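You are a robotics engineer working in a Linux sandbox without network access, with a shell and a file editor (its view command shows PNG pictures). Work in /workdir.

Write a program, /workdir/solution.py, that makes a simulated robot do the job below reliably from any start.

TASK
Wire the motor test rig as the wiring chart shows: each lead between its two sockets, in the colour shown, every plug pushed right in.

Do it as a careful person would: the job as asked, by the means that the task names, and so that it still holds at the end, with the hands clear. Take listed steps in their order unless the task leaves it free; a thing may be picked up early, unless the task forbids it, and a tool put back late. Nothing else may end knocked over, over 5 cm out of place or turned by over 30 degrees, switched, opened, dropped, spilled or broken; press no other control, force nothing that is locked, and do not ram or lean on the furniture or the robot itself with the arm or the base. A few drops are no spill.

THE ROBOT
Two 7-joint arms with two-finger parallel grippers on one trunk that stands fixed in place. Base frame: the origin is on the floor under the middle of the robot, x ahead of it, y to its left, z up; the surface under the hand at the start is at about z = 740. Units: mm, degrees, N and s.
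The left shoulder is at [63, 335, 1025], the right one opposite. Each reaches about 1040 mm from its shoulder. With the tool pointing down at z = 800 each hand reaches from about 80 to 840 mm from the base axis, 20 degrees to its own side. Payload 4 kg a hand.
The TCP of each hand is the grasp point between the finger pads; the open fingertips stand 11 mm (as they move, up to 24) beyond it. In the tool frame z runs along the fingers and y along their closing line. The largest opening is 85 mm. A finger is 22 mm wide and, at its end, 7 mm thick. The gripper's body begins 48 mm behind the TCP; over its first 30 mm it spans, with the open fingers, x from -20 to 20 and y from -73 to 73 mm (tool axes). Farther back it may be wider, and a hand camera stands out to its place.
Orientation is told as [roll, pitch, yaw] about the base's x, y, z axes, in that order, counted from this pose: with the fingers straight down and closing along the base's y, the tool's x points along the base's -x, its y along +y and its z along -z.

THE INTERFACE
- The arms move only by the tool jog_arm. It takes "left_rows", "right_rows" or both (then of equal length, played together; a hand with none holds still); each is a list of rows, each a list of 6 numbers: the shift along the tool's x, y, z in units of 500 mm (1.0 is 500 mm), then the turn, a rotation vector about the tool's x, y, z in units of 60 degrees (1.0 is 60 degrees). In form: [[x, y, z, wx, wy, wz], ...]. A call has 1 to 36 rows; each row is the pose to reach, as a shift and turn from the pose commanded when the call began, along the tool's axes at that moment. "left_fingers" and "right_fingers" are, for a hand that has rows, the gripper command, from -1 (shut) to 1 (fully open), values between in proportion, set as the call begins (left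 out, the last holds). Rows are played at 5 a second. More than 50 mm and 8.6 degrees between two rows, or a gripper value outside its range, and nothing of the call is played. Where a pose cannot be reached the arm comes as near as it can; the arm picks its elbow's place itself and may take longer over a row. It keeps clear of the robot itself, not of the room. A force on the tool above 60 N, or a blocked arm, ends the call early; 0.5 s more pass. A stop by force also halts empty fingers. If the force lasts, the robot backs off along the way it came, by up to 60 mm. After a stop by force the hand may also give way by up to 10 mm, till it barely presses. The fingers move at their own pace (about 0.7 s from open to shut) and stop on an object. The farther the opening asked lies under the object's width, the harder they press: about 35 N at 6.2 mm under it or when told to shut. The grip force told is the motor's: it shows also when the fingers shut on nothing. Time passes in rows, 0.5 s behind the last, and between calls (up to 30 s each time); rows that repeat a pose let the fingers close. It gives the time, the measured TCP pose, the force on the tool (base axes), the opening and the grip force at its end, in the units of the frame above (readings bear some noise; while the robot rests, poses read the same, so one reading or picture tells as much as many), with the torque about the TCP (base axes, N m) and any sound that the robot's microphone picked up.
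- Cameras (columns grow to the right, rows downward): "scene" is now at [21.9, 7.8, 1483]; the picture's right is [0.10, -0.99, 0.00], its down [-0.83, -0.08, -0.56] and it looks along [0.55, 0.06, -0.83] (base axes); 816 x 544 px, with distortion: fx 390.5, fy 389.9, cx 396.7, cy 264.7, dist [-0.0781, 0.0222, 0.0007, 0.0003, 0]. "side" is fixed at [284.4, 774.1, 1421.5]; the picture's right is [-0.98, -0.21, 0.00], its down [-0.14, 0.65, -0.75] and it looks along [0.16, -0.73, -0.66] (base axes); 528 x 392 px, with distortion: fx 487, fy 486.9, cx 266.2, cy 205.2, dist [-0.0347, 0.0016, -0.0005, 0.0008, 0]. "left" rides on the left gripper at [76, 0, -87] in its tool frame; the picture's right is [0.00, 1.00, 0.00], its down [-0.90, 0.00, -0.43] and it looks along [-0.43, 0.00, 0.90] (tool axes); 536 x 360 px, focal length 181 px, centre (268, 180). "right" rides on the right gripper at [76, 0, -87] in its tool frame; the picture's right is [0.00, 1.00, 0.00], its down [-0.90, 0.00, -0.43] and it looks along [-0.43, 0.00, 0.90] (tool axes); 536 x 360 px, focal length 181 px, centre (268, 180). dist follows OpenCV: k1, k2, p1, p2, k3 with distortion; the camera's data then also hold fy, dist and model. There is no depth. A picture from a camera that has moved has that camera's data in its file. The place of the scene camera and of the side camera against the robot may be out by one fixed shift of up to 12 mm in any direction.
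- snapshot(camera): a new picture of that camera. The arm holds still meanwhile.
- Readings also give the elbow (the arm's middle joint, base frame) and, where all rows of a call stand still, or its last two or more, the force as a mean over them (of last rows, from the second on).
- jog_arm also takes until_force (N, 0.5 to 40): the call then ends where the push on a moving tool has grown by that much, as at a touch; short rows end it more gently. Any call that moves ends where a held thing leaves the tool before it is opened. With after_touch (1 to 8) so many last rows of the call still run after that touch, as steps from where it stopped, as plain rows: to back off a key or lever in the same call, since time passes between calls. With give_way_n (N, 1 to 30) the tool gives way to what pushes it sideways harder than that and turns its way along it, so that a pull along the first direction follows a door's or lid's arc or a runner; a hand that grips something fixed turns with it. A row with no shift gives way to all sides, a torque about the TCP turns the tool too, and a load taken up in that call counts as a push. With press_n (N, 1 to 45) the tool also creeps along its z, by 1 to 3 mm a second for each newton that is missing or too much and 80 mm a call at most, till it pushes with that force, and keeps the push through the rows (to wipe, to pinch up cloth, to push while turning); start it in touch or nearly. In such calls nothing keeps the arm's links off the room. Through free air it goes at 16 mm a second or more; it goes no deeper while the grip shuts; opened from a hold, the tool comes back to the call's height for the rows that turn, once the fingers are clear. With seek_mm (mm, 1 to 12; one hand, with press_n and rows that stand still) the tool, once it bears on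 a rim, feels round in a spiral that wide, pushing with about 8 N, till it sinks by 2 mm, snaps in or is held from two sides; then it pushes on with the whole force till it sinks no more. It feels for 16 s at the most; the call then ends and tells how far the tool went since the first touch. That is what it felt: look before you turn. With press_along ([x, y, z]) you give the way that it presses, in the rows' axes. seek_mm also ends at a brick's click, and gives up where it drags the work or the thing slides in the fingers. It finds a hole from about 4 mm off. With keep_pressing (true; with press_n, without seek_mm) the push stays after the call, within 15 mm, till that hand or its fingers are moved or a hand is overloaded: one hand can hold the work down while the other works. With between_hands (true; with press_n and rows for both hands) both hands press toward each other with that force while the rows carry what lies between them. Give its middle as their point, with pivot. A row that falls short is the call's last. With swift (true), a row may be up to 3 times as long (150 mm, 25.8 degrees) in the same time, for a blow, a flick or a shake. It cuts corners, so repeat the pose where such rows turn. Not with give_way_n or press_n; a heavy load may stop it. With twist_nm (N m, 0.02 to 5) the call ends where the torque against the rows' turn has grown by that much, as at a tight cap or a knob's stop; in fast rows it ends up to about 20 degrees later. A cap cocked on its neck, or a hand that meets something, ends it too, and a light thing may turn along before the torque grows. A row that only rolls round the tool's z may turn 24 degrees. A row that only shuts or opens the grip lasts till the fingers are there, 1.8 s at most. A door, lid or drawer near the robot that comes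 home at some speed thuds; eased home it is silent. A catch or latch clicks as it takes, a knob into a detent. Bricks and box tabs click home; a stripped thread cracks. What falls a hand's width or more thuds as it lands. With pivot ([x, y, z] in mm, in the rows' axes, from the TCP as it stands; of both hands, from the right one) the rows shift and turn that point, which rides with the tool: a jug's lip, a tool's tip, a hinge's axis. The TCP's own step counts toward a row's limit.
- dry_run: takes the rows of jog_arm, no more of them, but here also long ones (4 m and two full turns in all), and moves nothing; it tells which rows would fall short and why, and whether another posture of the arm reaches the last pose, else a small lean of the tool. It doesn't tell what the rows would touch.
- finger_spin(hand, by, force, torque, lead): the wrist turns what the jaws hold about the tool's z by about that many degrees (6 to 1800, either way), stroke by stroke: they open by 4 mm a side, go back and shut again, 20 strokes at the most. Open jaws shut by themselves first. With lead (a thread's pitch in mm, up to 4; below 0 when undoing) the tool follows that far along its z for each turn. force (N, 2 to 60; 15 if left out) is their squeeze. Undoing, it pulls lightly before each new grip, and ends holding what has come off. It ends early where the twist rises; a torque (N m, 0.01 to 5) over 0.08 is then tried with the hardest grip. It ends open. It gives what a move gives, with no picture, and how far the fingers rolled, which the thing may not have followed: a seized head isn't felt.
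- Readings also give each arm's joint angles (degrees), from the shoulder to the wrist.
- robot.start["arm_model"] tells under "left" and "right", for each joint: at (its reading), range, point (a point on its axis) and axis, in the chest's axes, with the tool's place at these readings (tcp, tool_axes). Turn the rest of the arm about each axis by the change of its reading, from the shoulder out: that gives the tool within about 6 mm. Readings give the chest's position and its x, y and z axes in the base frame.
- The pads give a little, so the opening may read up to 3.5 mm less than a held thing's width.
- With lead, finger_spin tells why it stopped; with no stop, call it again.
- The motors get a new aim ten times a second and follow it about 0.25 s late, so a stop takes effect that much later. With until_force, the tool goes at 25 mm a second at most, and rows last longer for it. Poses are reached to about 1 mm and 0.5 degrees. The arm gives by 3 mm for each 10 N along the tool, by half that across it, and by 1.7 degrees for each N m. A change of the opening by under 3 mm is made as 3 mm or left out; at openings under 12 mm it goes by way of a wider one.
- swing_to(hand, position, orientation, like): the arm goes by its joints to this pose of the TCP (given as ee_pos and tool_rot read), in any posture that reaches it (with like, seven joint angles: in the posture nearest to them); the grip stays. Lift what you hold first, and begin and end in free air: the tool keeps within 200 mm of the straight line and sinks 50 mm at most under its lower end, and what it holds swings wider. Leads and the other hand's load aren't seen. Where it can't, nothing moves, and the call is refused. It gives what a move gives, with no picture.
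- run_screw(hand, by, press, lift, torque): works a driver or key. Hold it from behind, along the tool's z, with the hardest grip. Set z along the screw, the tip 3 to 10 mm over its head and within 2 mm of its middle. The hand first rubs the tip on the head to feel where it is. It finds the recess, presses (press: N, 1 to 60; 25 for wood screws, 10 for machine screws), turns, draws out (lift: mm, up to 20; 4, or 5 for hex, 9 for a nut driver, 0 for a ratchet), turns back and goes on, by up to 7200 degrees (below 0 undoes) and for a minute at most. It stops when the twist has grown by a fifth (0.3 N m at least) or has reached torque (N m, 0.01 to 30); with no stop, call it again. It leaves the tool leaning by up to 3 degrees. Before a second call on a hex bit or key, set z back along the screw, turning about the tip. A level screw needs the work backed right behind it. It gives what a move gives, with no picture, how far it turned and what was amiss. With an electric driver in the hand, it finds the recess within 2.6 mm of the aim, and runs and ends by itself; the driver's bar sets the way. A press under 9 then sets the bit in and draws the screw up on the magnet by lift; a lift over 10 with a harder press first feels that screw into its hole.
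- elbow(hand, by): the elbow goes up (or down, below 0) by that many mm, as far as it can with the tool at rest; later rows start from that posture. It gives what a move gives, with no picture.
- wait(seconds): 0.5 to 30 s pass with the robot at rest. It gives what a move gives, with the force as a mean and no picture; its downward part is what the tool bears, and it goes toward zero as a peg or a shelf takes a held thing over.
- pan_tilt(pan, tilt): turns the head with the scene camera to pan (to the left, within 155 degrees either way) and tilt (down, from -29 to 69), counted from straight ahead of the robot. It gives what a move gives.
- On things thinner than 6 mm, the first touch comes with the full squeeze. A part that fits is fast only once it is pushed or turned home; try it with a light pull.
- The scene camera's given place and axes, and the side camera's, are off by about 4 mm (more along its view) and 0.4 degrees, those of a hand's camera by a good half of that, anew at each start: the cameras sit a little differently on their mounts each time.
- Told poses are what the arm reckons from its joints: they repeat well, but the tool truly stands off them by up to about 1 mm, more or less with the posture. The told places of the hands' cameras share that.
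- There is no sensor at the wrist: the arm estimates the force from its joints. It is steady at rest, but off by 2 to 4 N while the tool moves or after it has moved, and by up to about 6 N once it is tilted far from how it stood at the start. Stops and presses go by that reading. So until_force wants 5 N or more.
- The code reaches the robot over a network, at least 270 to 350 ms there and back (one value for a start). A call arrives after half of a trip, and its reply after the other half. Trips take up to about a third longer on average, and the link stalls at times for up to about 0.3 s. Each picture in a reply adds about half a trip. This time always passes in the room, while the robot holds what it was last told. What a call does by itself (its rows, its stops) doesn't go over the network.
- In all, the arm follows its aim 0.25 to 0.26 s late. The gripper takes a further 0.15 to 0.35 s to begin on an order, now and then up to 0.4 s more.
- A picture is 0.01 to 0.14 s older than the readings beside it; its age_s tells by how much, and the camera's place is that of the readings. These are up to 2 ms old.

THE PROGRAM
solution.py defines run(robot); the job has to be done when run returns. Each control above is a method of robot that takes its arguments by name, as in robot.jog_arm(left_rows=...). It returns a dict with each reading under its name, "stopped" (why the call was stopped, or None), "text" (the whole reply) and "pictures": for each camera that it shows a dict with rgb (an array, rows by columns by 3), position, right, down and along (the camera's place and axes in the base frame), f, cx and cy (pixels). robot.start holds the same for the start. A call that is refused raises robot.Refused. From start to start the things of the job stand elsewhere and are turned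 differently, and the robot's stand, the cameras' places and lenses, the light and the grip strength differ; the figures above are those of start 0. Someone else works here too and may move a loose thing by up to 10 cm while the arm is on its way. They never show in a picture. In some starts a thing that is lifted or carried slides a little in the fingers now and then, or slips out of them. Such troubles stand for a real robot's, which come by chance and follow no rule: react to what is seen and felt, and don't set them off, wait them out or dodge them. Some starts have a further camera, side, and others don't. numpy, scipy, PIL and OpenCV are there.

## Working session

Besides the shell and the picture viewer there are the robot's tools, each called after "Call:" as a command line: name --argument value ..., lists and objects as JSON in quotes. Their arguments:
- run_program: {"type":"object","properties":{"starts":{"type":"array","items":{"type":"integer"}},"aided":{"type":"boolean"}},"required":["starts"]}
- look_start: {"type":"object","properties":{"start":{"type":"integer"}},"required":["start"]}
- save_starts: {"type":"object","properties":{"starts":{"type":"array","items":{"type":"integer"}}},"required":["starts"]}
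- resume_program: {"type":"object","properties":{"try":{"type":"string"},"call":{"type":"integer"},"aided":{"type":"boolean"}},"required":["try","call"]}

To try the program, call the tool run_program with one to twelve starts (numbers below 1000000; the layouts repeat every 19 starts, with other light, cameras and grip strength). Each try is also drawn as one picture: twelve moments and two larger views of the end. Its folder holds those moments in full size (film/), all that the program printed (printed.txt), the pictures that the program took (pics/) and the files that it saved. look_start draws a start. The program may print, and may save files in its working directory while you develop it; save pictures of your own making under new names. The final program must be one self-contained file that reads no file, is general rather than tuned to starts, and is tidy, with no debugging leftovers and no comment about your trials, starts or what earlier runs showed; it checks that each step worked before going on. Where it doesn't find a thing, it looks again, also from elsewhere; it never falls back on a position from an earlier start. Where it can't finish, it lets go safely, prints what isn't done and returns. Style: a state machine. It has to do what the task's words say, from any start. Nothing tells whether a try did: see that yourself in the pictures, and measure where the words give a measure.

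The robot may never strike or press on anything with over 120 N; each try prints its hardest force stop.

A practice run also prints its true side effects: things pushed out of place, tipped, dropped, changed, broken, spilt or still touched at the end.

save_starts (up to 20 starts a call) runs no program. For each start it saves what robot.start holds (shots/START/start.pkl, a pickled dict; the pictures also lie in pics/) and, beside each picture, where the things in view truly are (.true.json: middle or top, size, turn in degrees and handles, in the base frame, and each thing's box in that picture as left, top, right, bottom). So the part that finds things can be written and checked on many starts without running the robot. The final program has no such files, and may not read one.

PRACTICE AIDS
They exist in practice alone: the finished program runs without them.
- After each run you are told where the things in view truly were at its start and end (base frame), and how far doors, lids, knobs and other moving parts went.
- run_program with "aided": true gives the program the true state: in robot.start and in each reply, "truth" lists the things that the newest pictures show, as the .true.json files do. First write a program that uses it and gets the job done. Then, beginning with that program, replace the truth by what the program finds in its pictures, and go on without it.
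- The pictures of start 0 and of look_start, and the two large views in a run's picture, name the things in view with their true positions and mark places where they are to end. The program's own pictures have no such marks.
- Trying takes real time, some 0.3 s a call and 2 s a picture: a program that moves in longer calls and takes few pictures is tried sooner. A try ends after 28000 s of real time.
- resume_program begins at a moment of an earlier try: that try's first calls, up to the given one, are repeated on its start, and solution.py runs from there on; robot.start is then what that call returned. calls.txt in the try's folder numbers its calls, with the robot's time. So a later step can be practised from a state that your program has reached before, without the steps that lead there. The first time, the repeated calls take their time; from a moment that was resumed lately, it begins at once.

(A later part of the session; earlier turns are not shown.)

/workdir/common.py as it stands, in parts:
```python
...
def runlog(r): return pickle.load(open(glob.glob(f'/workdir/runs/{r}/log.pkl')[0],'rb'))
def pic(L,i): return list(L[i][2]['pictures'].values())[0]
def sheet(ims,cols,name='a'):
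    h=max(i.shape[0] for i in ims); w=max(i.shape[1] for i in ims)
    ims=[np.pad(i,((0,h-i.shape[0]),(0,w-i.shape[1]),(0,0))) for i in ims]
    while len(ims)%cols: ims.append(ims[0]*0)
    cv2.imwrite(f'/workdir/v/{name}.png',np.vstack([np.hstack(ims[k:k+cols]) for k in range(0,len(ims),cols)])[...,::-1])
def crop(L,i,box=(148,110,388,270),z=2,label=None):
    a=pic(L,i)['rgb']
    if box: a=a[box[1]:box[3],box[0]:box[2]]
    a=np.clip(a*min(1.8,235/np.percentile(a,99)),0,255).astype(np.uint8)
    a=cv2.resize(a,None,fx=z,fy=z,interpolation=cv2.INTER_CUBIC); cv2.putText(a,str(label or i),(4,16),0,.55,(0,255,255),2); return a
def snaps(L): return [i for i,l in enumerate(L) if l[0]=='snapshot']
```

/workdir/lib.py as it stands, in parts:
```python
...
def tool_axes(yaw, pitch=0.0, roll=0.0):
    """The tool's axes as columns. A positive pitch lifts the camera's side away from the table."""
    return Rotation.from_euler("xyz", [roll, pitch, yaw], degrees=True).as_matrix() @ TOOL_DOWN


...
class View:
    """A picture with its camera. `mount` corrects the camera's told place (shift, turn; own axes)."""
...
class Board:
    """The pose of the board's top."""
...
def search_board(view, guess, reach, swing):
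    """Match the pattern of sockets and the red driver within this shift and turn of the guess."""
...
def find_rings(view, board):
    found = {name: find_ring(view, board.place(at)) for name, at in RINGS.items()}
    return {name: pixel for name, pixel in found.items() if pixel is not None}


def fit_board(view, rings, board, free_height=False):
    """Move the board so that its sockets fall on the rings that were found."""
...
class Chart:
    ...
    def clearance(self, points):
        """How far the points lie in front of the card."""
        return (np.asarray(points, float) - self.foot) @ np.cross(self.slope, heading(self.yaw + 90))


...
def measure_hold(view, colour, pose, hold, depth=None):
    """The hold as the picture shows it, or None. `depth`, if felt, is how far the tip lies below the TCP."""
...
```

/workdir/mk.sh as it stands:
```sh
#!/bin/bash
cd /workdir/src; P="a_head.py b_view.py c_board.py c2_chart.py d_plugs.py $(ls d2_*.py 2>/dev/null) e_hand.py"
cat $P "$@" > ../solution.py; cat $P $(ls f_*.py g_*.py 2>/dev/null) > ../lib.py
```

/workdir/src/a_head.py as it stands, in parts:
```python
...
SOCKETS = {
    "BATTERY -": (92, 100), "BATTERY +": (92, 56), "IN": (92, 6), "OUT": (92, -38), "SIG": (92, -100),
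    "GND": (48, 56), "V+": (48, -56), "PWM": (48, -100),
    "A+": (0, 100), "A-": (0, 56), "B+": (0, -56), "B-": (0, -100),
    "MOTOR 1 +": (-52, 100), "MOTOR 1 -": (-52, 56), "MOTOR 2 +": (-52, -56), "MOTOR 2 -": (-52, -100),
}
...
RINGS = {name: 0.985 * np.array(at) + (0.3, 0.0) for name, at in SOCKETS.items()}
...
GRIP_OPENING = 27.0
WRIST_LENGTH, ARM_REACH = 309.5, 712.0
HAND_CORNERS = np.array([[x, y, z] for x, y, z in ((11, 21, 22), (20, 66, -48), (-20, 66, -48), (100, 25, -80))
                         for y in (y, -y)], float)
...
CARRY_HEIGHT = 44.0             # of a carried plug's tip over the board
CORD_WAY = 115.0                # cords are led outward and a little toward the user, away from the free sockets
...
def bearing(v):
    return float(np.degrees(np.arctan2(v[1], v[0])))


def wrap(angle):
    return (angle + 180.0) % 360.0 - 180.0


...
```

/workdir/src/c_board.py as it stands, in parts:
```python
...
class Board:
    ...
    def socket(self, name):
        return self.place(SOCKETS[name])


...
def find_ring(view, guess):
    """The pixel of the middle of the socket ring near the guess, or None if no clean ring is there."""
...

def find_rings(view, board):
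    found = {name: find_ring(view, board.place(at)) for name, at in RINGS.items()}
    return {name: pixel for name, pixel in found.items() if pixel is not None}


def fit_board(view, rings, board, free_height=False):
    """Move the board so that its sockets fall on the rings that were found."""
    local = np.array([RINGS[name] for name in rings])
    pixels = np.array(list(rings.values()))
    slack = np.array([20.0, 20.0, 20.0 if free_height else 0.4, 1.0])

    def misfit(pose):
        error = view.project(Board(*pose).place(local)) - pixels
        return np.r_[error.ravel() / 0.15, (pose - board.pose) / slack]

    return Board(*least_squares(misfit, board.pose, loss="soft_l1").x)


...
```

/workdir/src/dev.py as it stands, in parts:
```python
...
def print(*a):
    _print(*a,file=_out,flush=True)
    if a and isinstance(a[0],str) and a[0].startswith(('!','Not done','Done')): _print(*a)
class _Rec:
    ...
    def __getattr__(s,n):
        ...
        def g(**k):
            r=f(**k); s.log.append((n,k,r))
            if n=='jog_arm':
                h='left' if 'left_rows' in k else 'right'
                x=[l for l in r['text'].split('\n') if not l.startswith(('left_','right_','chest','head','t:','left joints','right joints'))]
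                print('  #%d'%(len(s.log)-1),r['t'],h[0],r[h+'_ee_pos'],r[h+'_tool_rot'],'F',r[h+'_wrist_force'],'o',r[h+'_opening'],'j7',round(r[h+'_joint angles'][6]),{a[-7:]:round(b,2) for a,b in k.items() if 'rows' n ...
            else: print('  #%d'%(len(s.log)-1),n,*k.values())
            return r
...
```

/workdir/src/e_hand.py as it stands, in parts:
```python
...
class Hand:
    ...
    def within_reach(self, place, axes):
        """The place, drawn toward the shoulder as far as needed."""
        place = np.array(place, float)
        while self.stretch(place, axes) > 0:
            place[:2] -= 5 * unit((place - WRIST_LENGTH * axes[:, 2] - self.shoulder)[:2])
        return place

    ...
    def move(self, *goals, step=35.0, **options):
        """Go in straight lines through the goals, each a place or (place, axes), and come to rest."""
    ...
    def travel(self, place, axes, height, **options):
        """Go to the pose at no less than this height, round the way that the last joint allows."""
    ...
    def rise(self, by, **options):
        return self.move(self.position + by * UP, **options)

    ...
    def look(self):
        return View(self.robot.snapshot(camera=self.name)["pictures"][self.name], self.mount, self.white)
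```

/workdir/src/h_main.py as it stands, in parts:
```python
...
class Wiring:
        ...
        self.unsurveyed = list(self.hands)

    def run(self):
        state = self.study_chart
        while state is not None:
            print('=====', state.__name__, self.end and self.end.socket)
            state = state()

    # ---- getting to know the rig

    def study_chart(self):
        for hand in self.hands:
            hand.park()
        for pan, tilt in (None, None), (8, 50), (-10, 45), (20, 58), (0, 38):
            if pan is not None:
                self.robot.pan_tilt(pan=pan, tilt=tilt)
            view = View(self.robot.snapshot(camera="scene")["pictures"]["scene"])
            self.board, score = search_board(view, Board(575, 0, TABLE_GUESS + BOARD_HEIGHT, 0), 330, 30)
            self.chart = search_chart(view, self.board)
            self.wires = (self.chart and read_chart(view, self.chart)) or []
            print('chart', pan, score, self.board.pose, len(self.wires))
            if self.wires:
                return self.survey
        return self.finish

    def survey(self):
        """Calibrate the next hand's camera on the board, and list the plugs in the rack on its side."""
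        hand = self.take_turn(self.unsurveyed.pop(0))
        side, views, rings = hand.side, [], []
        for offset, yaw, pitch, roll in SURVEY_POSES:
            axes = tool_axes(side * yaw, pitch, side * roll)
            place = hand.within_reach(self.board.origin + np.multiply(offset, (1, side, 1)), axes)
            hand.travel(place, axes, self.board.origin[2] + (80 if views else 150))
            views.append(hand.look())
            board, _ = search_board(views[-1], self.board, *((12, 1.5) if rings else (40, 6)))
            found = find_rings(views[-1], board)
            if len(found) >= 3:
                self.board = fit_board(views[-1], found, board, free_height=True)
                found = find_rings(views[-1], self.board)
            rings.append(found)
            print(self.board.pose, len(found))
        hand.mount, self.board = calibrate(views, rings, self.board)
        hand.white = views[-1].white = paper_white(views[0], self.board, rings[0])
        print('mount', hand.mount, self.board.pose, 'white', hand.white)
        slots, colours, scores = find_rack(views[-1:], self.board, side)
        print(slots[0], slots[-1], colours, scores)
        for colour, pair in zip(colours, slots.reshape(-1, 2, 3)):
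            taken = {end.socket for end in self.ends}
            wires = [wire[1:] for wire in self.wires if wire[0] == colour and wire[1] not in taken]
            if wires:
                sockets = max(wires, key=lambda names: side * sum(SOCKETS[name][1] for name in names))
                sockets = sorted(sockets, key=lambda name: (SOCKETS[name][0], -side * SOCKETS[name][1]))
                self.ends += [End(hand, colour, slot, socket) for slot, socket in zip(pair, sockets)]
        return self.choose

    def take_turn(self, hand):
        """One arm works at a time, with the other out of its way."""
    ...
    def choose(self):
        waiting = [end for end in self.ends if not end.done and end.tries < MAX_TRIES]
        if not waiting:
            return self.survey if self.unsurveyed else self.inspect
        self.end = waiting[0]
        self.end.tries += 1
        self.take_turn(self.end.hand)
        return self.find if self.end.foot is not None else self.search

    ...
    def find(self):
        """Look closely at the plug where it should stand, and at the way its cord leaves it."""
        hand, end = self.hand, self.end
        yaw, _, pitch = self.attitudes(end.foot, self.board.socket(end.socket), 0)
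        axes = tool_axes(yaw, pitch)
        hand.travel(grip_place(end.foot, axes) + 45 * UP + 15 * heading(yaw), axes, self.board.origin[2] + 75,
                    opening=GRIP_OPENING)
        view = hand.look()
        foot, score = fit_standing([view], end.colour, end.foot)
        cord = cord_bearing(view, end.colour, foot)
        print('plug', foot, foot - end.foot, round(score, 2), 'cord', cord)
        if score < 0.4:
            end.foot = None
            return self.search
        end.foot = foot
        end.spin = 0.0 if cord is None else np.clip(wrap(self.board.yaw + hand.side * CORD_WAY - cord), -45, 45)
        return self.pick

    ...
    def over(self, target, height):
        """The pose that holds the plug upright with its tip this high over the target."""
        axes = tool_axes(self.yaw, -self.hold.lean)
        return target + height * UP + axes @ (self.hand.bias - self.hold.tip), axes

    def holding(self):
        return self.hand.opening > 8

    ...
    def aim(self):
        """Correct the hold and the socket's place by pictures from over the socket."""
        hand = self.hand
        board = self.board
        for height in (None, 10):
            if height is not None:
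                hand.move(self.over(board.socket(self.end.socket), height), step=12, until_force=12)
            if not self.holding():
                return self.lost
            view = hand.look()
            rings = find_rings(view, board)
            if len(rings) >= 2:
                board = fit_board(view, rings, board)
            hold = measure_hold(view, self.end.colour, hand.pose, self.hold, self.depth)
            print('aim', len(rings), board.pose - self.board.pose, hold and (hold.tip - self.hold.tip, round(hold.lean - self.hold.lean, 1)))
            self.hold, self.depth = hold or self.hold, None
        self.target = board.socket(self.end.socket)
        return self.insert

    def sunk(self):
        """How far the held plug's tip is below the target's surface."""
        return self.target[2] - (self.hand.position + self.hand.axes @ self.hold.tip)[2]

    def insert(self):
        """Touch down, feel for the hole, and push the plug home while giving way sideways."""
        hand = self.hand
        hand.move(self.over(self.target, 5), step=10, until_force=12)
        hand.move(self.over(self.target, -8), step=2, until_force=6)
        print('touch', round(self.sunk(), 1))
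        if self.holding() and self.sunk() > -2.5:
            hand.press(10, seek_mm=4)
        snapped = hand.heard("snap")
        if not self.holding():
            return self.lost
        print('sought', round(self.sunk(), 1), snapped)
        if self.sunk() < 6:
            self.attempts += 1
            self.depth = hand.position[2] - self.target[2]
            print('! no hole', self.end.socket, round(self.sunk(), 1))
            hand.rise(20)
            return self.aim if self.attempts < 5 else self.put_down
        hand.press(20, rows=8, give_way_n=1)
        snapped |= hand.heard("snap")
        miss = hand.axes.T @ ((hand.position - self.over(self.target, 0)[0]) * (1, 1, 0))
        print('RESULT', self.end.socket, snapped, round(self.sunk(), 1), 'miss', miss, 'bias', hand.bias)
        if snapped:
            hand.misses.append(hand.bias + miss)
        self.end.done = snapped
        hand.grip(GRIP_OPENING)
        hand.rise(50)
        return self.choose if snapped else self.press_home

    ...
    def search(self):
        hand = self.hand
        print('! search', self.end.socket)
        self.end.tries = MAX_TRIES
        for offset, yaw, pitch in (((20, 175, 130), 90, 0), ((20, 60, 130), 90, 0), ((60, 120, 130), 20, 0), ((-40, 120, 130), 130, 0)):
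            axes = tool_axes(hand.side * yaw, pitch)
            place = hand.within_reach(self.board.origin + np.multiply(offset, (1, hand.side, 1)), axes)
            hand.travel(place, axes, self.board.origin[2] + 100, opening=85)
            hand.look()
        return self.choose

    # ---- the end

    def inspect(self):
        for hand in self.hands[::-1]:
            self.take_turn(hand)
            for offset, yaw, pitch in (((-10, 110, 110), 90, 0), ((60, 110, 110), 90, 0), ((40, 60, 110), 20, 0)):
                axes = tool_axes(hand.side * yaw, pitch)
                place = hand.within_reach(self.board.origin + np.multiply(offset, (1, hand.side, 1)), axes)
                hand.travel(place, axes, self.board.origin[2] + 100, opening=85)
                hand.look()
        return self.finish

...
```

View /workdir/v/a.png

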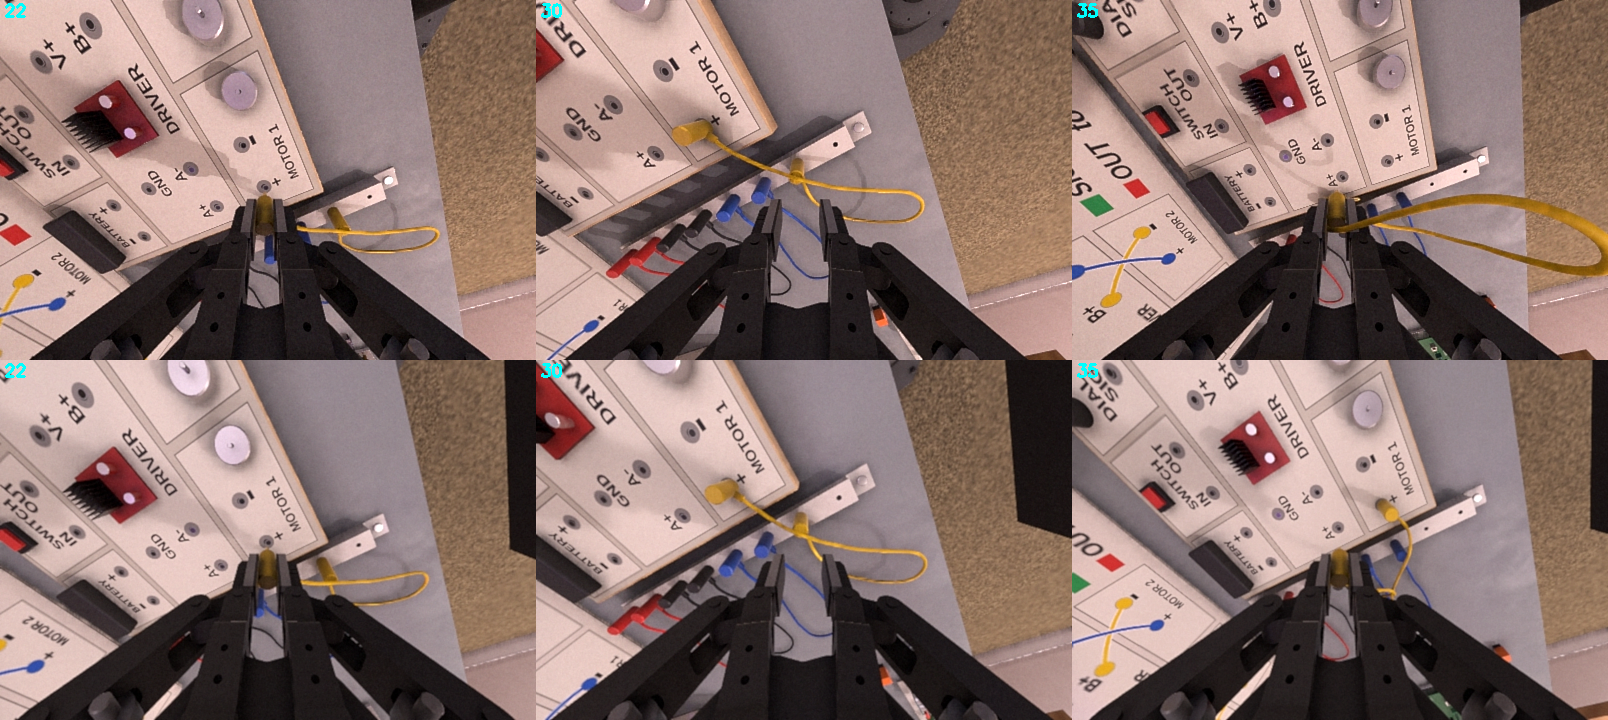

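```bash
cd /workdir && sed -n 72,84p runs/010_start8/log.txt | cut -c1-220; grep -n pop runs/010_start8/log.txt | cut -c1-200; grep -A8 "===== survey" runs/010_start4/log.txt | tail -9 | cut -c1-150; grep mount runs/010_start4/log.txt; python - <<'E'
from common import *
from lib import *
np.set_printoptions(suppress=True,precision=1,linewidth=200)
L=runlog('010_start4'); M=runlog('010_start8')
m=np.array([ 2.8,-1.47,-1.,-0.14,0.2,-0.03])
for i in (22,30,35,37,44):
    if L[i][0]!='snapshot': continue
    v=View(pic(L,i),m); b,s=search_board(v,Board(605.4,6.8,773.5,-3.9),100,15); r=find_rings(v,b); print(i,s,len(r),fit_board(v,r,b).pose if r else b.pose)
print(L[34][2]['text'])
print([i for i in snaps(M)][5:12])
sheet([crop(L,35,(168,100,536,300),2),crop(L,37,(168,100,536,300),2),crop(M,37,(168,100,536,300),2),crop(M,45,(168,100,536,300),2)],2)
E
```

```text
touch 5.7
  #40 88.3 l [501.5, 224.0, 814.9] [-0.1, 0.4, 60.0] F [-0.5, 0.1, 0.4] o 12.9 j7 99 {'press_n': 10, 'seek_mm': 4} went : [0.0, 0.1, -5.0] | row 2 (left): it sank and bears again, or is held from two s
sought 10.4 False
  #41 90.8 l [501.7, 224.0, 809.0] [0.0, 0.5, 60.1] F [-1.4, 0.4, 18.5] o 12.9 j7 99 {'press_n': 20, 'e_way_n': 1} heard: snap
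RESULT A+ True 16.3 miss [-0.36  0.37 -0.  ] bias [-0.56  0.01  0.  ]
  #42 93.0 l [501.6, 224.1, 809.0] [0.0, 0.5, 60.1] F [-0.2, 0.1, -0.3] o 26.9 j7 99 {'fingers': -0.36} 
  #43 94.7 l [499.6, 224.8, 848.7] [0.9, 0.9, 60.1] F [-0.2, -0.5, 0.1] o 26.9 j7 100  
===== choose A+
===== find MOTOR 1 -
  #44 97.0 l [462.5, 294.9, 838.2] [-0.2, 0.0, 60.0] F [-0.5, -0.1, -0.2] o 26.9 j7 107 {'fingers': -0.36} 
  #45 snapshot left
plug [455.82 282.76 756.91] [ 1.12  0.63 -0.  ] 0.86 cord 95.0
===== pick MOTOR 1 -
90:  #49 106.3 l [448.7, 181.8, 869.2] [0.0, -0.1, 59.0] F [0.4, -0.1, -0.3] o 12.9 j7 92  heard: pop
===== survey IN
  #386 1192.8 l [351.0, 480.5, 1031.9] [0.2, 0.1, 79.8] F [1.2, 0.1, -0.7] o 85.2 j7 128  
  #387 swing_to left [350.0, 480.0, 1030.0] [0.0, 0.0, 80.0] [-27.0, 5.0, 0.0, 105.0, 0.0, 70.0, 127.0]
  #388 1198.6 r [644.8, -112.8, 903.2] [0.1, -0.2, -30.0] F [-0.7, -1.2, 1.0] o 85.2 j7 120  
  #389 snapshot right
[602.28  15.58 770.32  -4.25] 9
  #390 1201.6 r [612.5, -14.2, 860.6] [-0.1, 20.0, -45.1] F [1.5, 0.1, -0.2] o 85.2 j7 107  
  #391 snapshot right
[600.82  16.09 769.95  -4.24] 8
mount [ 2.8  -1.47 -1.   -0.14  0.2  -0.03] [605.43   6.81 773.46  -3.89] white [202.71 172.58 164.34]
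mount [ 1.64 -1.67 -3.75  0.03 -0.04  0.12] [600.44  18.59 773.33  -4.37] white [203.43 164.37 149.46]
22 10.43889447953552 10 [605.5   6.9 773.2  -3.9]
30 5.120142489671707 5 [605.4   6.6 773.3  -3.9]
35 10.725974515080452 10 [599.   19.  773.3  -4.4]
37 10.133732415735722 9 [598.6  18.9 773.2  -4.4]
44 10.18120463937521 8 [598.8  18.9 773.2  -4.4]
t: 77.6
left_ee_pos: [611.4, 109.6, 868.2]
left_tool_rot: [0.3, 0.2, 64.9]
left_wrist_force: [-0.3, 0.9, -0.8]
left_mean force: [0.06, 0.59, -0.7]
left_ft_torque: [-0.26, 0.06, -0.11]
left_opening: 12.8
left_finger_force: 31.8
left_joint angles: [13.0, 49.0, -18.1, 66.8, 14.7, 66.6, 84.0]
left_elbow: [369.0, 263.9, 1302.0]
right_ee_pos: [350.1, -480.0, 1030.2]
right_tool_rot: [0.0, 0.0, -80.2]
right_wrist_force: [-0.6, -1.6, 1.9]
right_mean force: [-0.68, -1.56, 1.9]
right_ft_torque: [0.24, -0.12, -0.02]
right_opening: 85.2
right_finger_force: 0.0
right_joint angles: [-34.3, 4.3, -7.2, 105.2, 0.5, 70.5, 126.7]
right_elbow: [82.0, -351.9, 1444.1]
left joints allow a turn about the tool's z of: [110.0, -300.0]
chest position: [-0.1, -0.1, 1024.7]
chest axes: [[1.0, 0.0, 0.0], [0.0, 1.0, 0.0], [0.0, 0.0, 1.0]]
head pan, tilt: [17.0, 62.5]
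heard: pop
[15, 20, 22, 30, 35, 37, 45]
```

View /workdir/v/a.png

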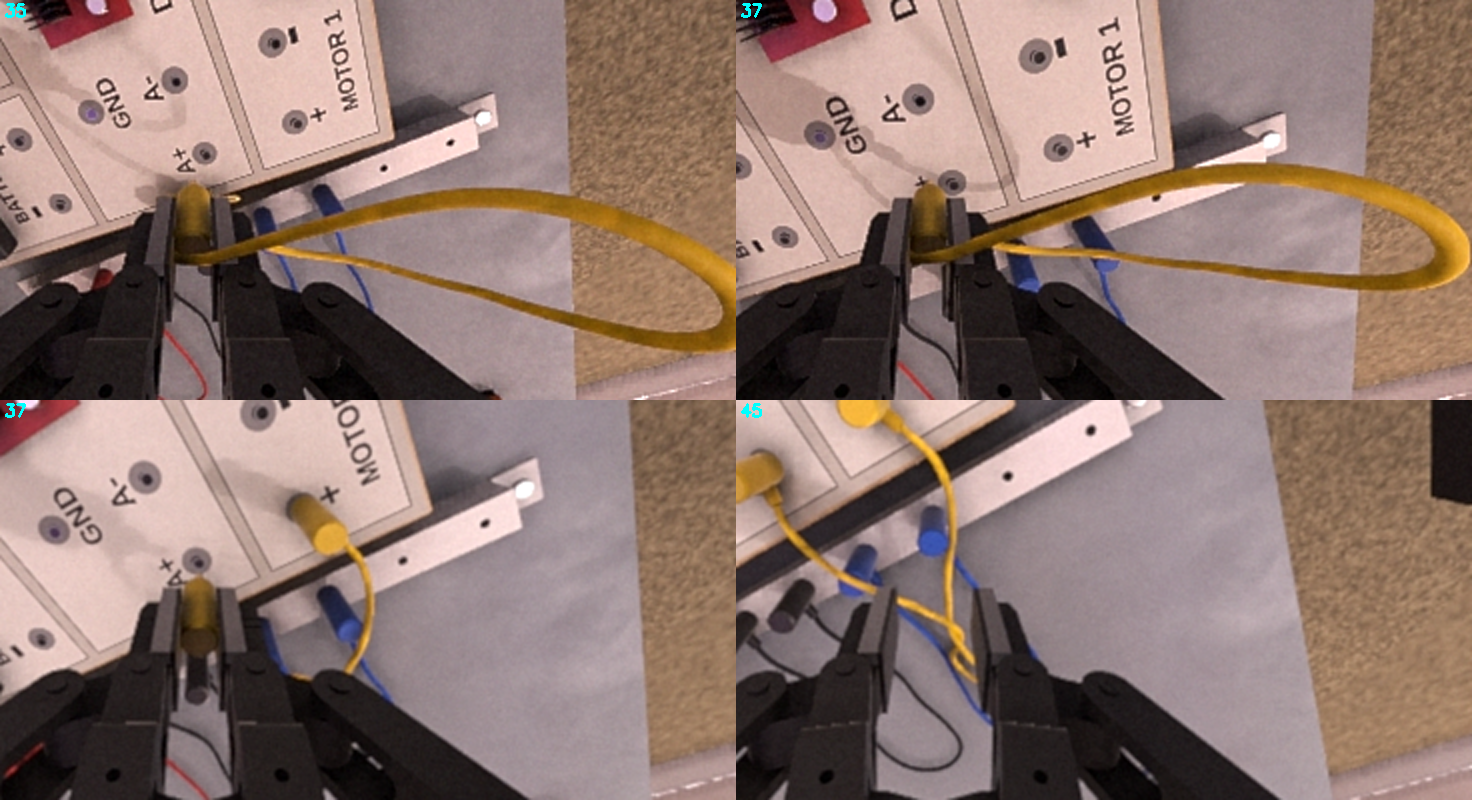

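```bash
cd /workdir && cat > sl.py <<'E'
import sys,re,glob
from common import *
from lib import *
np.set_printoptions(suppress=True,precision=1,linewidth=200)
for r in sorted(glob.glob(f'runs/{sys.argv[1]}*')):
    r=r[5:]; L=runlog(r); lines=open(f'runs/{r}/log.txt').read().split('\n')
    for n,l in enumerate(lines):
        if l.startswith('hold'): hold=l
        if l.startswith('====='): st=l
        if l.startswith('aim '):
            m=re.search(r'#(\d+) snapshot (\w+)',lines[n-1])
            if not m: continue
            i,h=int(m.group(1)),m.group(2); rep=L[i-1][2]; ro,pi,ya=rep[h+'_tool_rot']; p,R=np.array(rep[h+'_ee_pos']),tool_axes(ya,pi,ro)
            c=sorted([(np.linalg.norm(np.array(t['centre'])-(p+28*R[:,2])),t['tilt'],R.T@(t['centre']-p)) for t in L[i][2].get('truth',[]) if 'tilt' in t],key=lambda a:a[0])
            m=re.search(r'\]\), (\S+)\)',l); dl=float(m.group(1)) if m else 99
            if abs(dl)>2 or (c and c[0][0]<15 and c[0][1]>4): print(r,i,st[10:],'true tilt',c and c[0][1:],'pitch',pi,l[l.index(']')+1:])
E
python sl.py 010; grep -A16 "===== carry MOTOR 1 +" runs/010_start7/log.txt | cut -c1-200;  grep -A30 "===== carry B+" runs/010_start11/log.txt | cut -c1-200
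```

```text
010_start11 65 A- true tilt (16, array([ 3.5,  0.3, 32.4])) pitch 0.0  (array([ 7.66, -0.19,  1.88]), 10.4)
010_start11 67 A- true tilt (5, array([ 3. , -0.9, 31.1])) pitch -10.4  (array([-0.66, -1.15,  0.04]), 0.0)
010_start11 176 B+ true tilt (2, array([ 2.2,  0.7, 33.9])) pitch -0.2  (array([-2.91, -0.76,  4.58]), -3.8)
010_start11 178 B+ true tilt (5, array([ 1.8,  0.5, 33.1])) pitch 3.6  (array([-0.79, -0.38, -0.09]), -0.1)
===== carry MOTOR 1 +
  #19 46.3 l [549.4, 168.7, 870.3] [-0.2, 0.1, 59.3] F [-1.3, -0.3, 0.7] o 12.8 j7 95  
===== aim MOTOR 1 +
  #20 snapshot left
aim 11 [ 0.1   0.27  0.22 -0.03] (array([ 1.01, -0.97,  0.05]), 0.2)
  #21 49.4 l [549.0, 169.8, 837.0] [0.2, -0.3, 59.7] F [-0.8, -0.4, 0.6] o 12.8 j7 94 {'l_force': 12} 
  #22 snapshot left
aim 10 [ 0.01  0.34  0.38 -0.04] (array([-0.,  0., -0.]), 0.0)
===== insert MOTOR 1 +
  #23 51.5 l [548.7, 169.7, 831.9] [0.2, -0.3, 59.7] F [-0.1, 2.3, 0.7] o 12.8 j7 94 {'l_force': 12} 
  #24 53.7 l [548.8, 170.3, 825.5] [0.0, 0.1, 59.7] F [-0.9, 3.0, 0.8] o 12.8 j7 94 {'l_force': 6} row 7 (left): the force on the tool changed by as much as wa
touch 1.6
  #25 59.3 l [549.8, 172.8, 817.3] [-0.2, 0.0, 59.9] F [-1.3, 1.3, 1.5] o 12.8 j7 94 {'press_n': 10, 'seek_mm': 4} went : [0.8, 2.8, -8.2] | row 2 (left): it sank and bears again, or is held from two 
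sought 9.8 False
  #26 61.8 l [549.7, 172.9, 817.2] [-0.5, 0.0, 59.8] F [-2.8, 1.0, 20.7] o 12.8 j7 94 {'press_n': 20, 'e_way_n': 1} 
RESULT MOTOR 1 + False 9.9 miss [-2.93  0.69 -0.01] bias [0. 0. 0.]
  #27 63.6 l [549.7, 172.9, 817.2] [-0.5, -0.1, 59.8] F [-1.3, 1.2, 1.4] o 26.8 j7 94 {'fingers': -0.36} 
===== carry B+
  #169 410.0 r [564.5, -52.3, 869.5] [0.3, -0.2, -60.8] F [0.4, -1.0, -0.4] o 12.8 j7 81  
===== aim B+
  #170 snapshot right
aim 5 [0.17 0.01 0.09 0.01] (array([2.95, 1.3 , 0.18]), 0.2)
  #171 413.1 r [564.6, -55.2, 834.6] [-0.2, 0.0, -60.8] F [1.2, 1.9, 2.6] o 12.8 j7 81 {'l_force': 12} 
  #172 snapshot right
aim 5 [0.28 0.06 0.23 0.05] (array([0.2 , 0.92, 0.03]), -0.1)
===== insert B+
  #173 415.1 r [563.7, -56.1, 831.1] [-0.2, 0.1, -60.8] F [-0.6, 0.2, 1.9] o 12.8 j7 81 {'l_force': 12} 
  #174 416.6 r [563.9, -55.6, 830.3] [0.3, -0.1, -60.8] F [0.3, 1.6, 2.4] o 12.8 j7 81 {'l_force': 6} row 3 (right): the force on the tool changed by as much as w
touch -4.9
sought -4.9 False
! no hole B+ -4.9
  #175 418.0 r [564.3, -56.2, 849.9] [0.2, -0.2, -60.8] F [0.2, 0.3, -0.1] o 12.8 j7 81  
===== aim B+
  #176 snapshot right
aim 4 [0.22 0.13 0.11 0.02] (array([-2.91, -0.76,  4.58]), -3.8)
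  #177 420.1 r [564.6, -56.5, 839.9] [-0.3, 3.6, -60.4] F [-0.9, 0.1, -0.4] o 12.8 j7 84 {'l_force': 12} 
  #178 snapshot right
aim 4 [ 0.16 -0.12  0.06  0.04] (array([-0.79, -0.38, -0.09]), -0.1)
===== insert B+
  #179 422.3 r [565.0, -55.5, 834.6] [0.2, 3.4, -60.8] F [-0.1, -0.5, -0.1] o 12.8 j7 84 {'l_force': 12} 
  #180 424.6 r [565.6, -57.2, 827.2] [0.0, 4.0, -60.8] F [-0.5, -0.2, 1.0] o 12.8 j7 84 {'l_force': 6} row 7 (right): the force on the tool changed by as much as w
touch 2.5
  #181 436.7 r [564.6, -55.1, 821.1] [0.5, 3.6, -60.8] F [0.7, -0.1, -0.5] o 12.8 j7 83 {'press_n': 10, 'seek_mm': 4} went : [-1.5, 1.9, -5.6] | row 2 (right): it sank and bears again, or is held from
sought 8.6 False
  #182 439.1 r [564.0, -55.1, 815.7] [1.3, 3.8, -61.0] F [-1.3, -1.1, 18.8] o 12.8 j7 83 {'press_n': 20, 'e_way_n': 1} heard: snap
RESULT B+ True 13.9 miss [ 1.19 -0.48  0.07] bias [-0.38 -0.08  0.  ]
  #183 441.0 r [563.9, -55.0, 815.7] [1.3, 3.7, -61.0] F [0.0, 0.2, -0.2] o 27.5 j7 83 {'fingers': -0.36} 
  #184 442.6 r [561.8, -57.2, 853.2] [0.9, 4.0, -61.1] F [1.1, 1.3, -0.2] o 27.5 j7 84  
```

```bash
cd /workdir && python - <<'E'
p='/workdir/src/c_board.py'; s=open(p).read()
s=s.replace('''def find_rings(view, board):
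    found = {name: find_ring(view, board.place(at)) for name, at in RINGS.items()}''','''def find_rings(view, board, names):
    found = {name: find_ring(view, board.place(RINGS[name])) for name in names}''')
s=s.replace("20.0 if free_height else 0.4","20.0 if free_height else 0.02")
open(p,'w').write(s)
p='/workdir/src/h_main.py'; s=open(p).read()
s=s.replace("found = find_rings(views[-1], board)","found = find_rings(views[-1], board, self.free_sockets())").replace("found = find_rings(views[-1], self.board)","found = find_rings(views[-1], self.board, self.free_sockets())")
s=s.replace('''    # ---- getting to know the rig
''','''    def free_sockets(self):
        taken = {end.socket for end in self.ends if end.done}
        return [name for name in SOCKETS if name not in taken]

    def track_board(self, view, afresh=False):
        """Correct the board's place by the free sockets in view; search for it where they aren't as expected."""
        board, rings = self.board, find_rings(view, self.board, self.free_sockets())
        if afresh or not rings:
            moved, _ = search_board(view, self.board, 110, 12)
            found = find_rings(view, moved, self.free_sockets())
            print('searched', moved.pose - self.board.pose, len(found), len(rings))
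            if len(found) > len(rings):
                board, rings = moved, found
        if rings:
            self.board = fit_board(view, rings, board)
        return rings

    # ---- getting to know the rig
''')
s=s.replace('''        end.spin = 0.0 if cord is None else np.clip(wrap(self.board.yaw + hand.side * CORD_WAY - cord), -45, 45)
''','''        through_rack = hand.side * bearing(end.slot - self.board.socket(end.socket))
        way = np.clip(through_rack, CORD_WAY + hand.side * self.board.yaw, 150)
        end.spin = np.clip(wrap(hand.side * way - (hand.side * 90 if cord is None else cord)), -70, 70)
''')
a=s.index("        board = self.board\n        for height"); b=s.index("    def sunk")
s=s[:a]+'''        for high in (True, False):
            if not high:
                hand.move(self.over(self.board.socket(self.end.socket), 10), step=12, until_force=12)
            if not self.holding():
                return self.lost
            view = hand.look()
            before = self.board
            if high:
                rings = self.track_board(view, afresh=self.attempts >= 2)
            else:
                rings = find_rings(view, self.board, self.free_sockets())
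                if rings:
                    self.board = fit_board(view, rings, self.board)
            hold = measure_hold(view, self.end.colour, hand.pose, self.hold, self.depth)
            print('aim', len(rings), self.end.socket in rings, self.board.pose - before.pose, hold and (hold.tip - self.hold.tip, round(hold.lean - self.hold.lean, 1)))
            self.hold, self.depth = hold or self.hold, None
        self.target = self.board.socket(self.end.socket)
        return self.insert

'''+s[b:]
s=s.replace("hand.rise(20)\n            return self.aim","hand.move(self.over(self.target, CARRY_HEIGHT))\n            return self.aim")
a=s.index("        for offset, yaw, pitch in (((20, 175, 130), 90, 0), ((20, 60"); b=s.index("    # ---- the end")
s=s[:a]+'''        x0 = min(e.slot[0] for e in self.ends)
        for y in (self.end.slot[1] - hand.side * 25, self.end.slot[1] - hand.side * 135, self.end.slot[1] + hand.side * 85):
            for x in (70, 210):
                self.look_down(np.array([x0 + x, y]))
        self.robot.snapshot(camera=hand.name)
        for t in self.robot.log[-1][2].get('truth', []) + self.robot.log[-4][2].get('truth', []) + self.robot.log[-12][2].get('truth', []):
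            if t.get('tilt', 0) > 40 and t['name'].startswith(self.end.colour):
                print('truth', t)
                for dx in (-70, 0, 50):
                    self.look_down(np.array(t['centre'][:2]) + (dx, -15 * hand.side))
                break
        return self.choose

    def look_down(self, spot):
        """A picture from right above the spot, or from as near to that as the reach and the chart allow."""
        hand, top = self.hand, self.board.origin[2]
        axes = tool_axes(hand.side * 90)
        place = hand.within_reach(np.r_[spot[:2], top + 65] - CAMERA_OFFSET * axes[:, 0], axes)
        while self.chart.clearance(place + HAND_CORNERS @ axes.T).min() < 15:
            place[0] -= 5
        hand.travel(place, axes, top + 65, opening=GRIP_OPENING)
        return hand.look()

'''+s[b:]
s=s.replace('''        slots, colours, scores = find_rack''','''        slots, colours, scores = find_rack''')
s=s.replace('''        return self.choose

    def take_turn''','''        for end in self.ends:
            if end.hand is hand and scores[np.argmin(np.linalg.norm(slots - end.slot, axis=1))] < 0.3:
                end.foot = None
        return self.choose

    def take_turn''')
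s=s.replace("self.end = waiting[0]","self.end = min(waiting, key=lambda end: end.foot is not None)")
a=s.index("            for offset, yaw, pitch in (((-10, 110, 110)"); b=s.index("        return self.finish\n\n    def finish")
s=s[:a]+'''            for local in ((-26, 50), (70, 50), (70, -10)):
                self.look_down(self.board.place(np.multiply(local, (1, hand.side))))
'''+s[b:]
open(p,'w').write(s)
p='/workdir/src/a_head.py'; s=open(p).read()
s=s.replace("WRIST_LENGTH, ARM_REACH","CAMERA_OFFSET = 76.0            # of a hand's camera, along the tool's x\nWRIST_LENGTH, ARM_REACH",1)
open(p,'w').write(s)
p='/workdir/src/dev.py'; s=open(p).read()
s=s.replace("            else: print('  #%d'","                if 'pop' in r['text']: print('! POP',len(s.log)-1)\n            else: print('  #%d'")
open(p,'w').write(s)
E
sed -i 's/np.array(t\[.centre.\]\[:2\]) + (dx, -15 \* hand.side)/np.array(t["centre"][:2]) + (dx, 0)/' src/h_main.py; ./mk.sh h_main.py dev.py; python -c "import solution"; rm -f log.txt
```

```text
(no output)
```

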